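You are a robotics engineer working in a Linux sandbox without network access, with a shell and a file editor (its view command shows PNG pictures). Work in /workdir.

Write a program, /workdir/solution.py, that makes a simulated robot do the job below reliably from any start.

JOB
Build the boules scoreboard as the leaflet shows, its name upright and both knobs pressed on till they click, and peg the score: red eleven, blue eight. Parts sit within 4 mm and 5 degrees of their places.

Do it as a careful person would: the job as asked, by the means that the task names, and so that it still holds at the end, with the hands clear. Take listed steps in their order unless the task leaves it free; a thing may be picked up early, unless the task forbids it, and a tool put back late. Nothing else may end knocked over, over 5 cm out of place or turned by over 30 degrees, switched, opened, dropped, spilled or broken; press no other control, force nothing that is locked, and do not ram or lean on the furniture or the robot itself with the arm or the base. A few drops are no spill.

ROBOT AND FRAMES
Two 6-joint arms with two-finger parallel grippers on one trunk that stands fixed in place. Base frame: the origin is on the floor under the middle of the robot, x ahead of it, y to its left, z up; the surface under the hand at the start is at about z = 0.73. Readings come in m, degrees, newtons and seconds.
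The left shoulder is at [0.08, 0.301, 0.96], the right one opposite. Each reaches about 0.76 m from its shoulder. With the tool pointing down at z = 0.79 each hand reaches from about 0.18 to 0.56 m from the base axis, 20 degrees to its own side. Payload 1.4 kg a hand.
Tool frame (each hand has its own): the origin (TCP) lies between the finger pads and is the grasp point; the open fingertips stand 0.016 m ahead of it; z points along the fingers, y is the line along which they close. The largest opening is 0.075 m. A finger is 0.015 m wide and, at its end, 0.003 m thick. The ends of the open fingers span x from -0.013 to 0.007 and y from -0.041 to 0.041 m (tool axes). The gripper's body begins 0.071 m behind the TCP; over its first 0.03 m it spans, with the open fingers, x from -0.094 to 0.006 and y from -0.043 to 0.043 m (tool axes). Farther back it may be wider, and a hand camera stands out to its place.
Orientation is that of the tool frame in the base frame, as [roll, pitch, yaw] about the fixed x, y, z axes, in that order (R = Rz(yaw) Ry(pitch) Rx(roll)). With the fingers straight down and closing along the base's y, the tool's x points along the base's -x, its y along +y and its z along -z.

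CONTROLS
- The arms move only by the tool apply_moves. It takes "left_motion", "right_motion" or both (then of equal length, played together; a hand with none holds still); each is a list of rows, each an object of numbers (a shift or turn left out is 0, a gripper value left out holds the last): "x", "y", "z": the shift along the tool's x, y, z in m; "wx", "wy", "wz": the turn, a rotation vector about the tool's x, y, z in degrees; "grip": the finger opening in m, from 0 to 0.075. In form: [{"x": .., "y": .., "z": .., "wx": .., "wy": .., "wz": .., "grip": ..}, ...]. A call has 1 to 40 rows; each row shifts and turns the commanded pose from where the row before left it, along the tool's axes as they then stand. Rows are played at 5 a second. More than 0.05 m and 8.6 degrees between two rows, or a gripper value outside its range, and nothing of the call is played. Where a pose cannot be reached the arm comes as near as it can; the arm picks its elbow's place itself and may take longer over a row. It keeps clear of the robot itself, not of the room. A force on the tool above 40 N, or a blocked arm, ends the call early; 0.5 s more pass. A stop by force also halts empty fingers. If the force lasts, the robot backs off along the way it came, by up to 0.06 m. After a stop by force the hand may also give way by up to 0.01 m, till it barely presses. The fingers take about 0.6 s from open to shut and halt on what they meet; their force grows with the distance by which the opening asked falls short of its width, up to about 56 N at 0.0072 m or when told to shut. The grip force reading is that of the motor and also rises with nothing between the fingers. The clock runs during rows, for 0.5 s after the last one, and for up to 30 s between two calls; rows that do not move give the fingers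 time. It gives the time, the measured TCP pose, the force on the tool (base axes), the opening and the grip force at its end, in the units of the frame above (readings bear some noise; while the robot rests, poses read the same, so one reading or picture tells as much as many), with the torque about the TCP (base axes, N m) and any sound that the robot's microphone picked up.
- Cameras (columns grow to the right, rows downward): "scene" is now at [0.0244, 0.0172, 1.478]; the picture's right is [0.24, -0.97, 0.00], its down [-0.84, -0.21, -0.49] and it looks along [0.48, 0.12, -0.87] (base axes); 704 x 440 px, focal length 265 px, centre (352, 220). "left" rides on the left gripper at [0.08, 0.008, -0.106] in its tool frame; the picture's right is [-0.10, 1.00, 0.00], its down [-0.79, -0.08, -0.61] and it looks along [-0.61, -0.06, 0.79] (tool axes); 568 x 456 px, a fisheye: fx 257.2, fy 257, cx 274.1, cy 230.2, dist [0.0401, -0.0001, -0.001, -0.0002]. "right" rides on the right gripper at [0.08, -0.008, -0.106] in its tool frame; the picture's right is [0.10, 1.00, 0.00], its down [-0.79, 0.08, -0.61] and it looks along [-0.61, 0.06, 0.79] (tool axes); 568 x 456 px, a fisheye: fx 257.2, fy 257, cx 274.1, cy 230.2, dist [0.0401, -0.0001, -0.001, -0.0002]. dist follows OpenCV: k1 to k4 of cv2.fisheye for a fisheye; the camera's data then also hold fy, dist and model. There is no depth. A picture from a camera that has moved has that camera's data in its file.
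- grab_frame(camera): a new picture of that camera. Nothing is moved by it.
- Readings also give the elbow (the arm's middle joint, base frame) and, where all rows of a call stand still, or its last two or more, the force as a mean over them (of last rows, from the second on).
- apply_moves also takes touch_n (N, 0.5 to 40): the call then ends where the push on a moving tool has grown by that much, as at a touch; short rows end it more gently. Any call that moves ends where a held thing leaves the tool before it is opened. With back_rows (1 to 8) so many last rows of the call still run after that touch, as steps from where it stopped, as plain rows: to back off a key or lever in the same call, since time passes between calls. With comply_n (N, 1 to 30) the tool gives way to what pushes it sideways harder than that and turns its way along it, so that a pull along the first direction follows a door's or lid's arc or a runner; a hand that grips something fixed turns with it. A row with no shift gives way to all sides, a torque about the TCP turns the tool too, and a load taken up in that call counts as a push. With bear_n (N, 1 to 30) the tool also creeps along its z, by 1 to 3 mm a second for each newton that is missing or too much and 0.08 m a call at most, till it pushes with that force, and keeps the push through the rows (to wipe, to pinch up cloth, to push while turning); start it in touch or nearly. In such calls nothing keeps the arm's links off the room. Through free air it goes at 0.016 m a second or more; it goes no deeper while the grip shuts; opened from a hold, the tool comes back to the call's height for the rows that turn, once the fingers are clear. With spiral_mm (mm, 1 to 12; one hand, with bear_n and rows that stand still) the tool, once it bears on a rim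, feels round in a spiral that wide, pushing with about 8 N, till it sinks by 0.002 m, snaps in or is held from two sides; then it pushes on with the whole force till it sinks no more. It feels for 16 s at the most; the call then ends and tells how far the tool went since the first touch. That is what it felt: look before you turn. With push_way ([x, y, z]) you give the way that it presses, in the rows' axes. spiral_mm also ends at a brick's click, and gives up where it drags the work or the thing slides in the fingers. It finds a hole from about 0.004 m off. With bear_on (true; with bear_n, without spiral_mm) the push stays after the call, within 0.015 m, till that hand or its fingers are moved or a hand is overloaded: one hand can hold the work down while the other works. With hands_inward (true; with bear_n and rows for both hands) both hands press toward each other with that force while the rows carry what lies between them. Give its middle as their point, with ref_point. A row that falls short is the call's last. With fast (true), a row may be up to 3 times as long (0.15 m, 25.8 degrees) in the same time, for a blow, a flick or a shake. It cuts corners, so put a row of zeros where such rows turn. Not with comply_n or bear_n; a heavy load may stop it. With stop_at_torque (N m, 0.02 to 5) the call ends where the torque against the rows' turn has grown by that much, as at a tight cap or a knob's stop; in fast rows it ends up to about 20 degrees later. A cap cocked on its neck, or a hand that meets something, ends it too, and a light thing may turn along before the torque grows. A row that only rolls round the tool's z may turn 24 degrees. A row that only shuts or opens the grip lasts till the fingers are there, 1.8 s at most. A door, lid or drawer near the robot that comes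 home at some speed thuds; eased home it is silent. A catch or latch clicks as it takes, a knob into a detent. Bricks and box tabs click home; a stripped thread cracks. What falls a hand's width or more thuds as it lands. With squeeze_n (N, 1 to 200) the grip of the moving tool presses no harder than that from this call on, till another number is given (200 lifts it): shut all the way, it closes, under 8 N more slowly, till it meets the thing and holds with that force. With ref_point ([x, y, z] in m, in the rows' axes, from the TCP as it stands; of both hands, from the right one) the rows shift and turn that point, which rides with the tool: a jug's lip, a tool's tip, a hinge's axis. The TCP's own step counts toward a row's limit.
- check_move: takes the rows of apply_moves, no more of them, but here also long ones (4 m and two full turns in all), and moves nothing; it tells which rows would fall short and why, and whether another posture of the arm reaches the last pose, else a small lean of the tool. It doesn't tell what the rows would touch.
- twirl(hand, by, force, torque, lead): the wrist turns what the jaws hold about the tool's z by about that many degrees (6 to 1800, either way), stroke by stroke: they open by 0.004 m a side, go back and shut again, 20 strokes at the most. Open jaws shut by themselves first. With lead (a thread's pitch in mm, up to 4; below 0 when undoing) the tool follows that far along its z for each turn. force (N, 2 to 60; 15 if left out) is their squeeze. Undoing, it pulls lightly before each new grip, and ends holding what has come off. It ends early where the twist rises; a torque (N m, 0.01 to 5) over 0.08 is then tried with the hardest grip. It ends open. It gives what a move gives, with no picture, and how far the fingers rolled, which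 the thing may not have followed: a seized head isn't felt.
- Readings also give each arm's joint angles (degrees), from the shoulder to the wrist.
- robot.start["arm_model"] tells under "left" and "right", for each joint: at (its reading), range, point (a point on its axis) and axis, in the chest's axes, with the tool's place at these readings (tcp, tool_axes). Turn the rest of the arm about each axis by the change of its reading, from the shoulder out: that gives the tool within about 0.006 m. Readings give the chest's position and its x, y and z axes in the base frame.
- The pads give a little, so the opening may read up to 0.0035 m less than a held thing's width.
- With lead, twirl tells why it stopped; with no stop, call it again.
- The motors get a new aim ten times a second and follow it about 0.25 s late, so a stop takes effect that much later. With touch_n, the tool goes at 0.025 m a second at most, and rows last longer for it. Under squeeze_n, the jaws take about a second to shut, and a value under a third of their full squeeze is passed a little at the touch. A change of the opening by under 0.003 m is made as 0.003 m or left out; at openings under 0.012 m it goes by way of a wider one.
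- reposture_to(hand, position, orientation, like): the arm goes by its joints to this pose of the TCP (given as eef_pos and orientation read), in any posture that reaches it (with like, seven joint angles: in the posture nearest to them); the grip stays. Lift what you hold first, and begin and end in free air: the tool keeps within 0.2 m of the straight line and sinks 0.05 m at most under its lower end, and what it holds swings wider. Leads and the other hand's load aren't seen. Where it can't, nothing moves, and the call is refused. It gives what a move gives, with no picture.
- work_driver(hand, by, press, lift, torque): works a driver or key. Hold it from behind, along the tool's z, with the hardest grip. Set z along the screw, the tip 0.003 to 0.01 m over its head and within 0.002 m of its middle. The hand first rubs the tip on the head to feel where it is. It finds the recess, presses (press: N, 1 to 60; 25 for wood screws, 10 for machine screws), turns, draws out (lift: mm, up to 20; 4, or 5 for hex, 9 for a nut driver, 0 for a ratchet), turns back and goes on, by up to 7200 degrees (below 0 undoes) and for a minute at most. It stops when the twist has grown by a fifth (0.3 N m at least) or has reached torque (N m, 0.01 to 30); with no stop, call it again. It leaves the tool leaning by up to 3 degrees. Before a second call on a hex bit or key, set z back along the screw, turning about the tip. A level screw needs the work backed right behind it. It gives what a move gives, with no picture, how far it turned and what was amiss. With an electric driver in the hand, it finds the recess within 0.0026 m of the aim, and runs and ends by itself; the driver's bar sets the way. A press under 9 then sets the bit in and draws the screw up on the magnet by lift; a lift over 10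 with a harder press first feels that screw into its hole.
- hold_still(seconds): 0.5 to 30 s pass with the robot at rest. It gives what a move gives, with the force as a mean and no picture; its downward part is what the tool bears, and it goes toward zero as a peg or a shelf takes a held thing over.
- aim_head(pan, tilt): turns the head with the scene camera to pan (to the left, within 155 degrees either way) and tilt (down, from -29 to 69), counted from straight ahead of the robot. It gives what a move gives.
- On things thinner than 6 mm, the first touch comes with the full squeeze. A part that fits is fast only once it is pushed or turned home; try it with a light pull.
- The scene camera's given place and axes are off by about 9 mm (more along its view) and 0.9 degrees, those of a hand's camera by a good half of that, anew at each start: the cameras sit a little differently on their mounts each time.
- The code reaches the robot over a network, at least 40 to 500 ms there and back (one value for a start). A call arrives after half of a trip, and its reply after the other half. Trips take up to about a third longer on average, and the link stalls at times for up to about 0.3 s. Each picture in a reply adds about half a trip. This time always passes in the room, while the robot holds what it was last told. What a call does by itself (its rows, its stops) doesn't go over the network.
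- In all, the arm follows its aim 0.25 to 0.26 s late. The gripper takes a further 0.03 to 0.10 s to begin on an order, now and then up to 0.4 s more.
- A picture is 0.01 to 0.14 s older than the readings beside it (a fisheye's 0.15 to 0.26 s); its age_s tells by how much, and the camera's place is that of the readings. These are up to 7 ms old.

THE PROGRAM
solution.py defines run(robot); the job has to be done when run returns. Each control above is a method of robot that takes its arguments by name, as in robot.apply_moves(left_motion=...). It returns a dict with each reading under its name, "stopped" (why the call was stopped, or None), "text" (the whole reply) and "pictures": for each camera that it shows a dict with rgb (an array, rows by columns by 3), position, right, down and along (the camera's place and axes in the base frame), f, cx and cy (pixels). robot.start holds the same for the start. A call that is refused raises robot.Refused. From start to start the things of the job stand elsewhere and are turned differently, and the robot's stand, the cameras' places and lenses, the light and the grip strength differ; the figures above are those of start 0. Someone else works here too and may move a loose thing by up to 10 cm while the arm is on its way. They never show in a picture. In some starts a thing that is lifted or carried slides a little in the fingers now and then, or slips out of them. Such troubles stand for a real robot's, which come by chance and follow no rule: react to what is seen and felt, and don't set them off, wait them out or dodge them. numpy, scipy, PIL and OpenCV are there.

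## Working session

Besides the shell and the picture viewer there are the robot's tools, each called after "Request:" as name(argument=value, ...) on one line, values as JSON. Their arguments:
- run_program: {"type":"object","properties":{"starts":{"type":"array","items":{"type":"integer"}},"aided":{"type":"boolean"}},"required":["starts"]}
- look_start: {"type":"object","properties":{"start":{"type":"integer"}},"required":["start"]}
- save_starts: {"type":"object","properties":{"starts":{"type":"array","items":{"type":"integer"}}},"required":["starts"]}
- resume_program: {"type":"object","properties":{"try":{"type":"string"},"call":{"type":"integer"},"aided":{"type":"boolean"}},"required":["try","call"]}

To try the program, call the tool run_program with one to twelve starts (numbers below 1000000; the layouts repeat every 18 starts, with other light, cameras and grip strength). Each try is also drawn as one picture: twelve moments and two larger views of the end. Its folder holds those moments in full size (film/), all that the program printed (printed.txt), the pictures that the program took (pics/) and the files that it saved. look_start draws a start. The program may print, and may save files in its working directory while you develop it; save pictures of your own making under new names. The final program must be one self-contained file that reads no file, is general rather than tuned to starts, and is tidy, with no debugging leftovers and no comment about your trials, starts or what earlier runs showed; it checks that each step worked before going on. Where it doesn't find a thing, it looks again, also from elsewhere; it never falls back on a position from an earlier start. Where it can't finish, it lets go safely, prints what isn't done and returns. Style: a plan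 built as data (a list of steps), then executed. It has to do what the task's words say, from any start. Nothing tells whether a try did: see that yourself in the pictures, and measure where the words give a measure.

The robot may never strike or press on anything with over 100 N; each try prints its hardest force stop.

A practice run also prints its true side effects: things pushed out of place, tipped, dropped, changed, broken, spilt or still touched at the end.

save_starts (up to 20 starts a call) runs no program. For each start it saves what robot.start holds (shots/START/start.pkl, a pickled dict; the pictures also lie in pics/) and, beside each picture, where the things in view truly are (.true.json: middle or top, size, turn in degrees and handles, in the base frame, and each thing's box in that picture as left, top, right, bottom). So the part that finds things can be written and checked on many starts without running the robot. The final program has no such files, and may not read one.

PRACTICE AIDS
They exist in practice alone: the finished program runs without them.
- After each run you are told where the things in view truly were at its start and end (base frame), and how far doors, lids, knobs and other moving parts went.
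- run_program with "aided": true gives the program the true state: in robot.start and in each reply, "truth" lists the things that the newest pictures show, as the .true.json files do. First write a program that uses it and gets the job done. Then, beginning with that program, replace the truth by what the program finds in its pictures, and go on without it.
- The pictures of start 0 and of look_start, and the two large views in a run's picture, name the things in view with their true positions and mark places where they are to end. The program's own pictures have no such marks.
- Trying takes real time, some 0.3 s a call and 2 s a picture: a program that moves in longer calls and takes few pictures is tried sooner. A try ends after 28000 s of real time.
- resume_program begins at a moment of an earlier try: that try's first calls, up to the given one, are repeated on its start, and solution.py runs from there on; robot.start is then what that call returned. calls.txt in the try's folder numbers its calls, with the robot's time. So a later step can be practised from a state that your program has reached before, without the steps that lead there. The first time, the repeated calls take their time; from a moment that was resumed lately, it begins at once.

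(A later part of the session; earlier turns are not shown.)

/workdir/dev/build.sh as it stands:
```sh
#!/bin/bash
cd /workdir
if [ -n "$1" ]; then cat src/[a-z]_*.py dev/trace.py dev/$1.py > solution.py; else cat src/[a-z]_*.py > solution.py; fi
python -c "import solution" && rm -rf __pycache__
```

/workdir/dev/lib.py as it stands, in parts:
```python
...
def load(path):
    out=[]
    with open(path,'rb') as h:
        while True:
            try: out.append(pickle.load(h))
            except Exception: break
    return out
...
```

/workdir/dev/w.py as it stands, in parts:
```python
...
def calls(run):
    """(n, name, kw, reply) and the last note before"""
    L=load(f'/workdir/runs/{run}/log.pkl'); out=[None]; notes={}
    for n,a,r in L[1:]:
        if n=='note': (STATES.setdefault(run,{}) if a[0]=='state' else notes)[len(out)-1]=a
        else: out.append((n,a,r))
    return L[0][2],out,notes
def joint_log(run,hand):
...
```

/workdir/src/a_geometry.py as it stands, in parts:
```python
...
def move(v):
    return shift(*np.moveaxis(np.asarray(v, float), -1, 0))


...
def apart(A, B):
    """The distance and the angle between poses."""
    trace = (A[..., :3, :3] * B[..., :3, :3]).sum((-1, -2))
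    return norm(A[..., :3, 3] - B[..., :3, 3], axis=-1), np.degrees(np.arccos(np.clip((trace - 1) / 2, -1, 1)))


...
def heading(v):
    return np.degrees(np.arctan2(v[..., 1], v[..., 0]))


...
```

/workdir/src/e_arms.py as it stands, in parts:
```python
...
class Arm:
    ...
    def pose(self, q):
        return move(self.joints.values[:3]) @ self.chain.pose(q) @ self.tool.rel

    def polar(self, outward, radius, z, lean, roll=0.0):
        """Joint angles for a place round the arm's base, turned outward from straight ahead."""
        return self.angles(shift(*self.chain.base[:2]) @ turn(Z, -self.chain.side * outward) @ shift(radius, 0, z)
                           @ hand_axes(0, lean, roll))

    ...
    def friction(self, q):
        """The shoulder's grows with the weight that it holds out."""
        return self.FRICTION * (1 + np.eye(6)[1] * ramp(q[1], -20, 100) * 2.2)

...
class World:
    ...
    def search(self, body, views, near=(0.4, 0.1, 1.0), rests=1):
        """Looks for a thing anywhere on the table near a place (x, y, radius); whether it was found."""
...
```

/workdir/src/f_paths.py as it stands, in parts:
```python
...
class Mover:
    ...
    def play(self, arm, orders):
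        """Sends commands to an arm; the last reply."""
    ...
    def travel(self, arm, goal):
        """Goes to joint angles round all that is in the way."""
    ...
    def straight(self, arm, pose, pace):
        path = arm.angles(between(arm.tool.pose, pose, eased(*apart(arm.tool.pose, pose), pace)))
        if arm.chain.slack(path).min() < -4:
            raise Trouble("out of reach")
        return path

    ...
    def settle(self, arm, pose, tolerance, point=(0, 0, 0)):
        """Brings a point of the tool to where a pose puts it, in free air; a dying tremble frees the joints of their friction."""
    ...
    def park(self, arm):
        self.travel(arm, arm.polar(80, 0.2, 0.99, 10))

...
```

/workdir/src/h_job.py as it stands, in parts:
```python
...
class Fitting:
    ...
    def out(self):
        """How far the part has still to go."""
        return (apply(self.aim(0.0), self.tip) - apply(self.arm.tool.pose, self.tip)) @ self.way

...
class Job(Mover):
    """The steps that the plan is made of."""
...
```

View /workdir/pics/a.png

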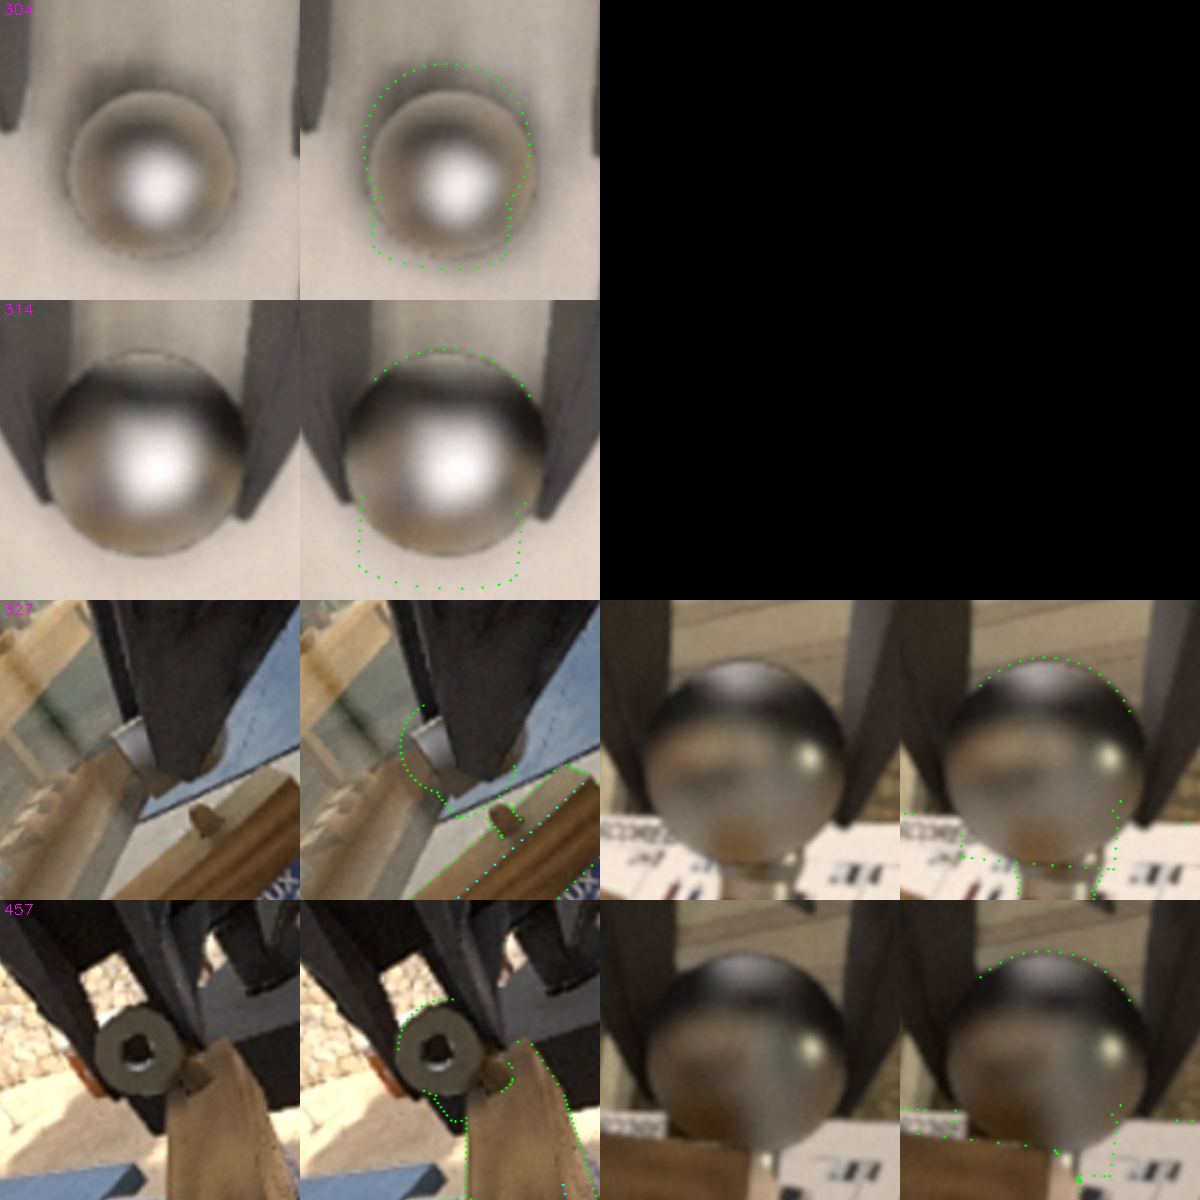

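```bash
cd /workdir; for r in 2 9 12 16; do echo == $r; grep -h 'search' runs/013_start$r/trace.txt | awk '$1>16' | sed -E 's/^ *([0-9]+) +[0-9]+ +[0-9]+ +search/\1/; s/\.[0-9]+//g' | tr '\n' ';' | cut -c1-900; echo; done; cd dev; cat > /tmp/s.py <<'EOF'
from w import *
np.set_printoptions(precision=2,suppress=True,linewidth=200)
for run,hand,ks in (('013_start12','right',range(349,358)),('013_start12','right',range(548,558)),('013_start2','right',range(350,361))):
    ch,J=joint_log(run,hand); print(run)
    for k in ks:
        if k in J and J[k]['rows']: d=J[k]; print(k,d['rows'],'order',d['order'],'q-order',d['q']-d['order'],'tcp miss',((ch.pose(d['q'])-ch.pose(d['order']))[:3,3]*1e3).round(1), 'z %.1f'%(ch.pose(d['q'])[2,3]*1e3))
EOF
cp /tmp/s.py s.py; python s.py
```

```text
== 2
141 holder False ;145 holder False ;162 holder False ;168 leaflet True [636  -8];187 first knob False ;187 second knob True [418  -28];191 first knob True [586  62];204 first knob True [534  63];242 foot True [456 206];259 first knob True [527  69];263 first knob True [529  62];276 first knob True [531   60];276 second knob False ;280 second knob False ;294 holder False ;294 first knob False ;298 holder False ;298 first knob False ;309 first knob False ;315 first knob True [528  67 ];321 first knob False ;324 first knob True [531  60];331 second knob True [420 -30];344 second knob True [418 -19];

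== 9
21 first knob False ;31 first knob False ;35 second knob False ;80 second knob False ;86 second knob True [ 318 -207];108 second knob True [ 321 -179];130 first peg True [ 255  -164];135 second peg True [ 248 -211];145 second peg True [ 250 -206];220 foot False ;252 first knob False ;252 second knob True [ 327 -177];255 first knob False ;262 second knob True [ 325 -179];269 second knob True [ 325 -185];301 second knob False ;304 second knob False ;

== 12
233 first knob False ;236 first knob False ;

== 16
82 holder False ;97 foot False ;106 foot False ;121 foot False ;256 first peg False ;256 second peg True [256 -91];260 first peg False ;270 first peg False ;276 first peg False ;343 first peg False ;343 second peg False ;367 first peg True [345 -72];376 foot False ;450 first peg True [345 -71 ];

013_start12
350 18 order [50.78 51.48 79.91 -3.85 94.28  3.14] q-order [-0.09 -0.23  0.47 -0.16 -0.2  -0.16] tcp miss [-0.5 -1.4 -0.3] z 826.1
354 18 order [50.59 53.17 76.22  0.18 94.21  3.28] q-order [-0.06 -0.53  1.26 -0.27 -0.08  0.01] tcp miss [-2.5 -3.7 -2.2] z 820.2
355 18 order [50.54 53.44 75.57  0.31 94.2   3.19] q-order [ 0.07 -0.13  0.43 -0.09 -0.    0.19] tcp miss [-1.7 -0.6 -1.3] z 822.3
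356 16 order [50.61 53.3  75.84  0.24 94.27  3.08] q-order [ 0.    0.07  1.05 -0.58 -0.05 -0.05] tcp miss [-2.5 -2.8 -6.2] z 817.2
357 3 order [50.82 54.66 75.7  -1.08 94.27  3.08] q-order [-0.1  -1.    1.18  0.17 -0.05 -0.01] tcp miss [-1.9 -3.8  2.1] z 815.9
013_start12
549 19 order [ 37.1   45.01  92.29 -19.83  65.39  38.34] q-order [-0.22 -0.78  1.08  0.01 -0.15 -0.05] tcp miss [-1.9 -3.9  0.6] z 878.6
550 17 order [ 37.29  45.59  91.56 -19.91  65.68  38.37] q-order [-0.15 -0.67  1.33 -0.35  0.2   0.12] tcp miss [-1.9 -4.  -1.2] z 875.9
554 17 order [ 37.86  45.62  91.4  -20.14  66.75  39.02] q-order [-0.05 -0.59  1.01 -0.31  0.05  0.27] tcp miss [-2.1 -2.2  0.2] z 878.3
555 16 order [ 37.74  45.62  91.43 -20.04  66.74  38.87] q-order [ 0.04 -0.31  1.2  -0.4   0.28  0.21] tcp miss [-3.  -2.5 -3.8] z 873.8
556 17 order [ 37.63  45.47  91.35 -19.97  66.62  38.76] q-order [-0.1  -0.58  1.82 -0.81  0.27  0.21] tcp miss [-3.3 -4.5 -4.1] z 875.4
557 9 order [ 37.16  47.38  88.38 -18.31  66.11  38.39] q-order [ 0.11 -1.66  2.01 -0.89  0.56  0.57] tcp miss [-3.4 -2.5  5.8] z 881.1
013_start2
351 19 order [ 36.93  68.92  49.14 -42.72  37.59  11.04] q-order [ 0.05 -0.52  1.7  -0.39 -0.08  0.16] tcp miss [-2.6 -0.9 -5.2] z 988.4
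352 18 order [ 36.91  69.5   48.06 -41.98  37.79  10.94] q-order [-0.03  0.15  1.8  -0.66 -0.22  0.32] tcp miss [ -2.2  -1.4 -13. ] z 979.6
353 18 order [ 36.79  69.27  47.81 -41.7   37.87  10.87] q-order [ 0.02 -0.18  1.55 -0.72 -0.11  0.43] tcp miss [-2.3 -0.9 -7.1] z 989.1
357 18 order [ 36.48  69.02  49.1  -42.27  37.95  10.9 ] q-order [ 0.08 -0.09  1.36  0.17 -0.15  0.1 ] tcp miss [-2.5 -0.4 -9.4] z 982.0
358 17 order [ 36.25  69.03  49.18 -42.72  38.    10.94] q-order [ 0.1  -0.32  1.57 -0.3  -0.05  0.14] tcp miss [-2.7 -0.4 -6.8] z 985.4
359 17 order [ 36.29  69.13  49.11 -42.62  37.95  11.  ] q-order [ 0.   -0.46  2.5  -0.9  -0.07  0.1 ] tcp miss [ -2.9  -1.9 -10.2] z 981.0
360 6 order [ 36.53  70.72  48.68 -43.63  37.56  11.3 ] q-order [-0.08 -1.75  2.74 -0.53  0.31 -0.07] tcp miss [-1.5 -3.   2.1] z 980.8
```

```bash
cd /workdir; cat > dev/x3.py <<'EOF'

def experiment(robot):
    job = Job(robot); w = job.world; rnd = np.random.default_rng(0); out = []
    for arm in w.arms:
        job.travel(arm, arm.polar(-arm.chain.side * heading(arm.tool.pose[:3, 3] - arm.chain.base), 0.2, 0.99, 10)); job.park(arm)
    arm = w.arms[1]; alt = (-1.0) ** np.arange(40)
    def wave(amp, n, hold):
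        return np.repeat(np.linspace(amp, 0, n) * alt[:n], hold)[:-hold + 1 or None]
    waves = [wave(3, 12, 1), wave(5, 14, 1), wave(2.2, 8, 2), wave(3, 10, 2), wave(2, 6, 3)]
    for p, (r, z, lean) in enumerate(((0.35, 0.86, 20), (0.5, 0.86, 45), (0.6, 0.88, 50), (0.66, 0.96, 80))):
        q0 = arm.polar(15, r, z, lean); job.travel(arm, q0)
        for rep in range(8):
            for m, wv in enumerate(waves):
                pose = move(rnd.normal(size=3) * 0.004) @ arm.pose(q0); arm.trim = np.zeros(6)
                orders = arm.orders(job.straight(arm, pose, 0.25), rubs=False)
                job.play(arm, np.vstack([orders, orders[-1] + wv[:, None] * arm.friction(arm.q)]))
                out.append(np.r_[p, m, arm.joints.q - arm.order, (arm.chain.pose(arm.joints.q) - arm.chain.pose(arm.order))[:3, 3] * 1e3, q0])
    np.save('settle.npy', out)
EOF
dev/build.sh x3
```

```text
(no output)
```

Request:
run_program(starts=[2,12])

```text
start 2: the program ran to its end; ended at 802 s after 168 calls; force stops 0; side effects: none; picture: runs/014_start2/film.png
truly, at the start (base frame, m): scoreboard foot middle [0.412, 0.149, 0.745], turned -94.0 degrees; red score post middle [0.504, 0.474, 0.739], turned -101.0 degrees; score peg middle [0.328, -0.08, 0.737], turned -84.0 degrees; blue score post middle [0.36, 0.351, 0.739], turned -110.0 degrees; score peg middle [0.393, -0.162, 0.737], turned -110.0 degrees; slate middle [0.489, -0.061, 0.816], turned -88.0 degrees; chalk stick middle [0.492, -0.148, 0.766], turned -88.0 degrees; jack ball middle [0.493, -0.202, 0.767], turned -88.0 degrees; name bar middle [0.282, 0.174, 0.742], turned 108.0 degrees; ball knob middle [0.532, 0.06, 0.747], turned -18.0 degrees; ball knob middle [0.421,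 -0.028, 0.747], turned -78.0 degrees; slate holder middle [0.491, -0.116, 0.743], turned -88.0 degrees; scoreboard leaflet middle [0.715, 0.088, 0.863], turned -94.0 degrees
truly, at the end (base frame, m): scoreboard foot middle [0.412, 0.149, 0.745], turned -94.0 degrees; red score post middle [0.504, 0.474, 0.739], turned -101.0 degrees; score peg middle [0.328, -0.08, 0.737], turned -84.0 degrees; blue score post middle [0.36, 0.351, 0.739], turned -110.0 degrees; score peg middle [0.393, -0.162, 0.737], turned -110.0 degrees; slate middle [0.489, -0.061, 0.816], turned -88.0 degrees; chalk stick middle [0.492, -0.148, 0.766], turned -88.0 degrees; jack ball middle [0.493, -0.202, 0.767], turned -88.0 degrees; name bar middle [0.282, 0.174, 0.742], turned 108.0 degrees; ball knob middle [0.532, 0.06, 0.747], turned -18.0 degrees; ball knob middle [0.421, -0.028, 0.747], turned -78.0 degrees

start 12: the program ran to its end; ended at 808 s after 168 calls; force stops 0; side effects: none; picture: runs/014_start12/film.png
truly, at the start (base frame, m): scoreboard foot middle [0.426, 0.209, 0.745], turned -70.0 degrees; red score post middle [0.367, 0.489, 0.739], turned -79.0 degrees; score peg middle [0.268, 0.044, 0.737], turned -104.0 degrees; blue score post middle [0.4, 0.384, 0.739], turned -91.0 degrees; score peg middle [0.336, -0.093, 0.737], turned -64.0 degrees; slate middle [0.52, -0.077, 0.816], turned -83.0 degrees; chalk stick middle [0.53, -0.163, 0.766], turned -83.0 degrees; jack ball middle [0.537, -0.217, 0.767], turned -83.0 degrees; name bar middle [0.264, 0.173, 0.742], turned 89.0 degrees; ball knob middle [0.393, -0.029, 0.747], turned 151.0 degrees; ball knob middle [0.399, -0.126, 0.747], turned 101.0 degrees; slate holder middle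 [0.526, -0.131, 0.743], turned -83.0 degrees
truly, at the end (base frame, m): scoreboard foot middle [0.426, 0.209, 0.745], turned -70.0 degrees; red score post middle [0.367, 0.489, 0.739], turned -79.0 degrees; score peg middle [0.268, 0.044, 0.737], turned -104.0 degrees; blue score post middle [0.4, 0.384, 0.739], turned -91.0 degrees; score peg middle [0.336, -0.093, 0.737], turned -64.0 degrees; slate middle [0.52, -0.077, 0.816], turned -83.0 degrees; chalk stick middle [0.53, -0.163, 0.766], turned -83.0 degrees; jack ball middle [0.537, -0.217, 0.767], turned -83.0 degrees; name bar middle [0.264, 0.173, 0.742], turned 89.0 degrees; ball knob middle [0.393, -0.029, 0.747], turned 151.0 degrees; ball knob middle [0.399, -0.126, 0.747], turned 101.0 degrees; slate holder middle [0.526, -0.131, 0.743], turned -83.0 degrees
```

```bash
cd /workdir; python - <<'EOF'
import numpy as np
np.set_printoptions(precision=2,suppress=True,linewidth=200)
for r in ('014_start2','014_start12'):
    A=np.load(f'runs/{r}/settle.npy'); print(r)
    for p in range(4):
        print(' posture',A[A[:,0]==p][0,11:].round())
        for m in range(5):
            B=A[(A[:,0]==p)&(A[:,1]==m)]
            print('  ',m,'mean',B[:,2:8].mean(0),'sd',B[:,2:8].std(0),'xyz sd',B[:,8:11].std(0).round(1))
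EOF
```

```text
014_start2
 posture [-15.  14. 117.  29.  90.   0.]
   0 mean [-0.08  0.21  0.07  0.05 -0.1  -0.09] sd [0.05 0.12 0.23 0.15 0.05 0.09] xyz sd [0.9 0.3 0.4]
   1 mean [-0.04  0.15  0.07  0.06 -0.11 -0.07] sd [0.09 0.18 0.13 0.21 0.05 0.13] xyz sd [0.8 0.6 0.7]
   2 mean [ 0.01  0.12  0.12  0.01 -0.08  0.02] sd [0.08 0.08 0.16 0.21 0.1  0.11] xyz sd [0.8 0.4 0.6]
   3 mean [-0.02  0.11  0.17  0.01 -0.08 -0.08] sd [0.08 0.16 0.2  0.13 0.09 0.18] xyz sd [0.9 0.6 0.9]
   4 mean [-0.03  0.16  0.18  0.01 -0.1  -0.02] sd [0.09 0.22 0.2  0.17 0.04 0.07] xyz sd [0.6 0.6 1. ]
 posture [-15.  28. 107.  -0.  90.   0.]
   0 mean [ 0.01  0.09  0.39 -0.05 -0.03 -0.01] sd [0.07 0.16 0.26 0.27 0.15 0.09] xyz sd [0.7 0.4 1. ]
   1 mean [-0.03 -0.02  0.38 -0.01 -0.07 -0.03] sd [0.1  0.16 0.14 0.22 0.13 0.07] xyz sd [0.5 0.6 1.1]
   2 mean [ 0.02  0.13  0.26 -0.02 -0.03  0.03] sd [0.08 0.18 0.19 0.14 0.08 0.13] xyz sd [0.8 0.7 0.9]
   3 mean [-0.03  0.27  0.17  0.02 -0.05 -0.01] sd [0.06 0.17 0.17 0.22 0.09 0.07] xyz sd [0.6 0.3 1.4]
   4 mean [-0.05  0.08  0.08  0.17 -0.14 -0.07] sd [0.11 0.1  0.17 0.11 0.15 0.15] xyz sd [0.8 0.8 1. ]
 posture [-15.  44.  78.   8.  90.   0.]
   0 mean [-0.16  0.04  0.37 -0.02 -0.2  -0.15] sd [0.12 0.22 0.26 0.21 0.18 0.23] xyz sd [1.1 0.9 1.7]
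   1 mean [-0.09 -0.03  0.44 -0.03 -0.09 -0.1 ] sd [0.12 0.2  0.25 0.21 0.21 0.18] xyz sd [0.7 0.8 1.2]
   2 mean [-0.12 -0.03  0.52 -0.03 -0.22 -0.13] sd [0.1  0.15 0.22 0.27 0.1  0.09] xyz sd [0.6 0.9 1.4]
   3 mean [-0.13 -0.03  0.52 -0.05 -0.2  -0.18] sd [0.1  0.2  0.34 0.29 0.12 0.13] xyz sd [0.7 0.9 1.1]
   4 mean [-0.13  0.01  0.43  0.19 -0.19 -0.15] sd [0.1  0.13 0.24 0.22 0.12 0.11] xyz sd [0.8 0.9 1.8]
 posture [-15.  44.  85. -29.  90.   0.]
   0 mean [-0.1  -0.15  0.45  0.16 -0.27  0.03] sd [0.11 0.17 0.27 0.22 0.19 0.06] xyz sd [0.8 0.8 1.3]
   1 mean [-0.12 -0.1   0.37  0.15 -0.31 -0.  ] sd [0.1  0.16 0.31 0.17 0.11 0.08] xyz sd [0.9 1.  2.5]
   2 mean [-0.05 -0.11  0.4   0.17 -0.23  0.02] sd [0.08 0.12 0.2  0.13 0.11 0.07] xyz sd [0.6 0.7 2.2]
   3 mean [-0.08 -0.16  0.62  0.04 -0.24  0.01] sd [0.05 0.14 0.25 0.2  0.12 0.06] xyz sd [0.5 0.5 1.6]
   4 mean [-0.04  0.01  0.51  0.09 -0.28  0.02] sd [0.1  0.15 0.21 0.1  0.19 0.07] xyz sd [0.8 0.8 0.9]
014_start12
 posture [-15.  14. 117.  29.  90.   0.]
   0 mean [-0.03 -0.03  0.21  0.02 -0.07  0.02] sd [0.09 0.17 0.17 0.14 0.06 0.15] xyz sd [0.8 0.5 0.6]
   1 mean [-0.03 -0.09  0.23 -0.   -0.03 -0.06] sd [0.13 0.2  0.18 0.12 0.14 0.21] xyz sd [0.7 0.8 0.6]
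   2 mean [ 0.03  0.04  0.16 -0.03 -0.06  0.1 ] sd [0.09 0.1  0.17 0.15 0.05 0.1 ] xyz sd [0.6 0.6 0.5]
   3 mean [-0.01  0.01  0.23 -0.05 -0.03  0.08] sd [0.09 0.24 0.16 0.17 0.09 0.09] xyz sd [1.  0.6 0.8]
   4 mean [-0.06  0.04  0.17  0.04 -0.09 -0.02] sd [0.16 0.1  0.12 0.14 0.15 0.15] xyz sd [0.6 0.8 0.6]
 posture [-15.  28. 107.  -0.  90.   0.]
   0 mean [-0.02 -0.16  0.39 -0.2   0.06  0.01] sd [0.09 0.16 0.17 0.17 0.17 0.11] xyz sd [0.6 0.7 1.2]
   1 mean [-0.05 -0.15  0.49 -0.17  0.04  0.03] sd [0.13 0.19 0.28 0.18 0.12 0.11] xyz sd [1.1 1.1 1.1]
   2 mean [-0.07 -0.08  0.27 -0.03  0.    0.  ] sd [0.08 0.12 0.27 0.25 0.12 0.11] xyz sd [1.7 0.4 1.3]
   3 mean [-0.12 -0.15  0.39 -0.11 -0.06 -0.01] sd [0.13 0.2  0.16 0.17 0.14 0.06] xyz sd [1.  0.8 1.6]
   4 mean [-0.03 -0.12  0.36 -0.    0.03  0.02] sd [0.07 0.17 0.18 0.27 0.15 0.09] xyz sd [0.8 0.7 1.2]
 posture [-15.  44.  78.   8.  90.   0.]
   0 mean [-0.19 -0.1   0.49 -0.16 -0.12 -0.1 ] sd [0.08 0.18 0.41 0.32 0.17 0.14] xyz sd [1.  0.6 1.4]
   1 mean [-0.17 -0.24  0.54 -0.2  -0.09 -0.07] sd [0.07 0.17 0.28 0.21 0.12 0.13] xyz sd [0.7 0.7 1.2]
   2 mean [-0.16  0.    0.57 -0.21 -0.1  -0.12] sd [0.09 0.24 0.34 0.25 0.19 0.11] xyz sd [0.9 0.6 1.8]
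   3 mean [-0.2  -0.01  0.52 -0.23 -0.1  -0.1 ] sd [0.12 0.15 0.31 0.22 0.18 0.1 ] xyz sd [0.9 0.9 2.1]
   4 mean [-0.2   0.1   0.19 -0.03 -0.15 -0.11] sd [0.12 0.28 0.27 0.26 0.11 0.12] xyz sd [0.6 1.  2. ]
 posture [-15.  44.  85. -29.  90.   0.]
   0 mean [-0.16  0.04  0.22 -0.24 -0.11  0.07] sd [0.09 0.11 0.31 0.2  0.17 0.08] xyz sd [0.9 0.7 1.4]
   1 mean [-0.17  0.06  0.3  -0.14 -0.07  0.02] sd [0.1  0.17 0.27 0.2  0.22 0.1 ] xyz sd [0.6 0.9 1.5]
   2 mean [-0.19  0.15  0.56 -0.32 -0.12  0.06] sd [0.1  0.21 0.36 0.32 0.14 0.09] xyz sd [0.8 0.9 1.9]
   3 mean [-0.17  0.03  0.38 -0.28 -0.09  0.1 ] sd [0.08 0.2  0.29 0.17 0.13 0.12] xyz sd [0.8 0.8 2. ]
   4 mean [-0.14  0.21  0.48 -0.34 -0.04  0.06] sd [0.1  0.1  0.22 0.24 0.14 0.1 ] xyz sd [0.7 0.9 0.8]
```

```bash
cd /workdir/dev; grep -l blocked ../runs/*/trace.txt; cat > s.py <<'EOF'
from w import *
import re
np.set_printoptions(precision=1,suppress=True,linewidth=200)
for run in sorted(os.listdir('/workdir/runs')):
    f=f'/workdir/runs/{run}/trace.txt'
    if not os.path.exists(f): continue
    ks=[int(l.split()[0]) for l in open(f) if 'REPLY' in l and ('blocked' in l or 'snap' in l)]
    if not ks: continue
    st,C,_=calls(run)
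    for k in ks:
        hand='left' if 'left_motion' in C[k][1] else 'right'
        ch,J=joint_log(run,hand); d=J[k]; txt=C[k][2]['stopped'] or 'snap'
        m=re.search(r'row (\d+)',txt)
        for kk,o in ((k-1,J[k-1]['order']),(k,d['path'][int(m.group(1))-1] if m else d['order'])):
            q=J[k-1]['q']; dist,deg=apart(ch.pose(q),ch.pose(o))
            print(run,kk,txt[:22] if kk==k else '',len(d['path']),'lag %.0f mm %.1f deg'%(dist*1e3,deg),o-q,'F',J[kk]['F'][:3],'q',q.round())
EOF
python s.py
```

```text
../runs/009_start12/trace.txt
../runs/011_start2/trace.txt
../runs/011_start9/trace.txt
../runs/013_start9/trace.txt
009_start12 240  23 lag 75 mm 17.6 deg [ 0.5  3.7  2.1 10.  -0.3  2.4] F [0.  1.9 8.6] q [  1.  12.  93.  23.  47. -46.]
009_start12 241 stopped in row 23 (lef 23 lag 113 mm 17.6 deg [ 0.6  5.6  9.4  0.6 -0.2  2.7] F [ 0.2  0.5 -0.4] q [  1.  12.  93.  23.  47. -46.]
011_start2 331  4 lag 77 mm 15.4 deg [-0.1  5.2  3.6  6.6  0.2  0. ] F [ 1.5 -0.4 16. ] q [11. 30. 71. 51. 89. -6.]
011_start2 332 snap 4 lag 97 mm 19.6 deg [-0.1  6.5  4.8  8.3  0.3  0. ] F [-0.6  1.  17.8] q [11. 30. 71. 51. 89. -6.]
011_start2 334  4 lag 129 mm 26.9 deg [-0.   8.8  6.5 11.6  0.6  0.1] F [-1.7  0.4 25.4] q [11. 31. 72. 51. 89. -6.]
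011_start2 335 stopped in row 4 (left 4 lag 151 mm 31.1 deg [-0.  10.1  8.6 12.4  0.7  0.1] F [-2.1  1.   2.6] q [11. 31. 72. 51. 89. -6.]
011_start9 332  4 lag 78 mm 14.8 deg [0.1 4.7 3.9 6.2 0.5 0.1] F [-1.2 -0.8 14.6] q [38. 37. 60. 53. 90. -6.]
011_start9 333 snap 4 lag 99 mm 18.8 deg [0.1 6.  5.3 7.5 0.5 0.1] F [-0.7 -0.7 17.9] q [38. 37. 60. 53. 90. -6.]
011_start9 335  4 lag 132 mm 25.8 deg [-0.1  8.2  7.1 10.4  0.8  0. ] F [ 0.8 -0.1 25.5] q [38. 38. 61. 53. 90. -6.]
011_start9 336 stopped in row 4 (righ 4 lag 156 mm 29.8 deg [-0.1  9.5  9.6 10.7  0.8  0. ] F [1.4 0.3 5. ] q [38. 38. 61. 53. 90. -6.]
013_start12 271  3 lag 57 mm 11.9 deg [ 0.1  3.9  3.8  4.2 -0.1  0.3] F [ 0.4 -0.3 16.3] q [ 6. 18. 84. 56. 92.  6.]
013_start12 272 snap 3 lag 67 mm 14.0 deg [ 0.1  4.7  4.4  4.9 -0.1  0.3] F [-3.1 -0.1 17.1] q [ 6. 18. 84. 56. 92.  6.]
013_start12 319  3 lag 69 mm 13.6 deg [0.2 4.1 3.5 5.9 1.5 0.3] F [-1.8  0.2 11.5] q [ 16.  31.  70.  51.  77. -25.]
013_start12 320 snap 3 lag 84 mm 16.6 deg [0.2 5.1 4.2 7.2 1.8 0.3] F [ 2.  -1.1 16. ] q [ 16.  31.  70.  51.  77. -25.]
013_start16 314  3 lag 102 mm 18.7 deg [-0.1  4.4  4.6  9.7 -0.2 -0.4] F [-1.5 -0.3 11.7] q [27. 27. 81. 29. 90. -2.]
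013_start16 315 snap 3 lag 123 mm 22.9 deg [-0.1  5.5  5.5 12.  -0.2 -0.4] F [-1.3  2.1 14.7] q [27. 27. 81. 29. 90. -2.]
013_start16 360  3 lag 87 mm 17.1 deg [-0.2  5.3  3.9  7.9 -0.1 -0.1] F [-5.  -2.5 13.9] q [35. 22. 84. 40. 90.  4.]
013_start16 361 snap 3 lag 102 mm 20.2 deg [-0.2  6.2  4.6  9.4 -0.1 -0.2] F [ 0.1 -0.2 18. ] q [35. 22. 84. 40. 90.  4.]
013_start9 287  3 lag 77 mm 14.4 deg [-0.1  4.4  4.2  5.8  0.4 -0. ] F [ 2.3  2.1 14.5] q [36. 38. 59. 53. 89. -9.]
013_start9 288 snap 3 lag 93 mm 17.6 deg [-0.1  5.5  4.9  7.2  0.4 -0. ] F [ 1.6  1.6 16.2] q [36. 38. 59. 53. 89. -9.]
013_start9 460  3 lag 99 mm 18.9 deg [ 0.3  3.5  3.7 11.8  0.6 -0.4] F [-2.2 -1.4 13. ] q [ 30. -16. 147. -19.  79. -13.]
013_start9 461 stopped in row 3 (righ 3 lag 125 mm 24.2 deg [ 0.2  4.3  4.6 15.4  0.9 -0.4] F [-0.5 -1.4  3.5] q [ 30. -16. 147. -19.  79. -13.]
```

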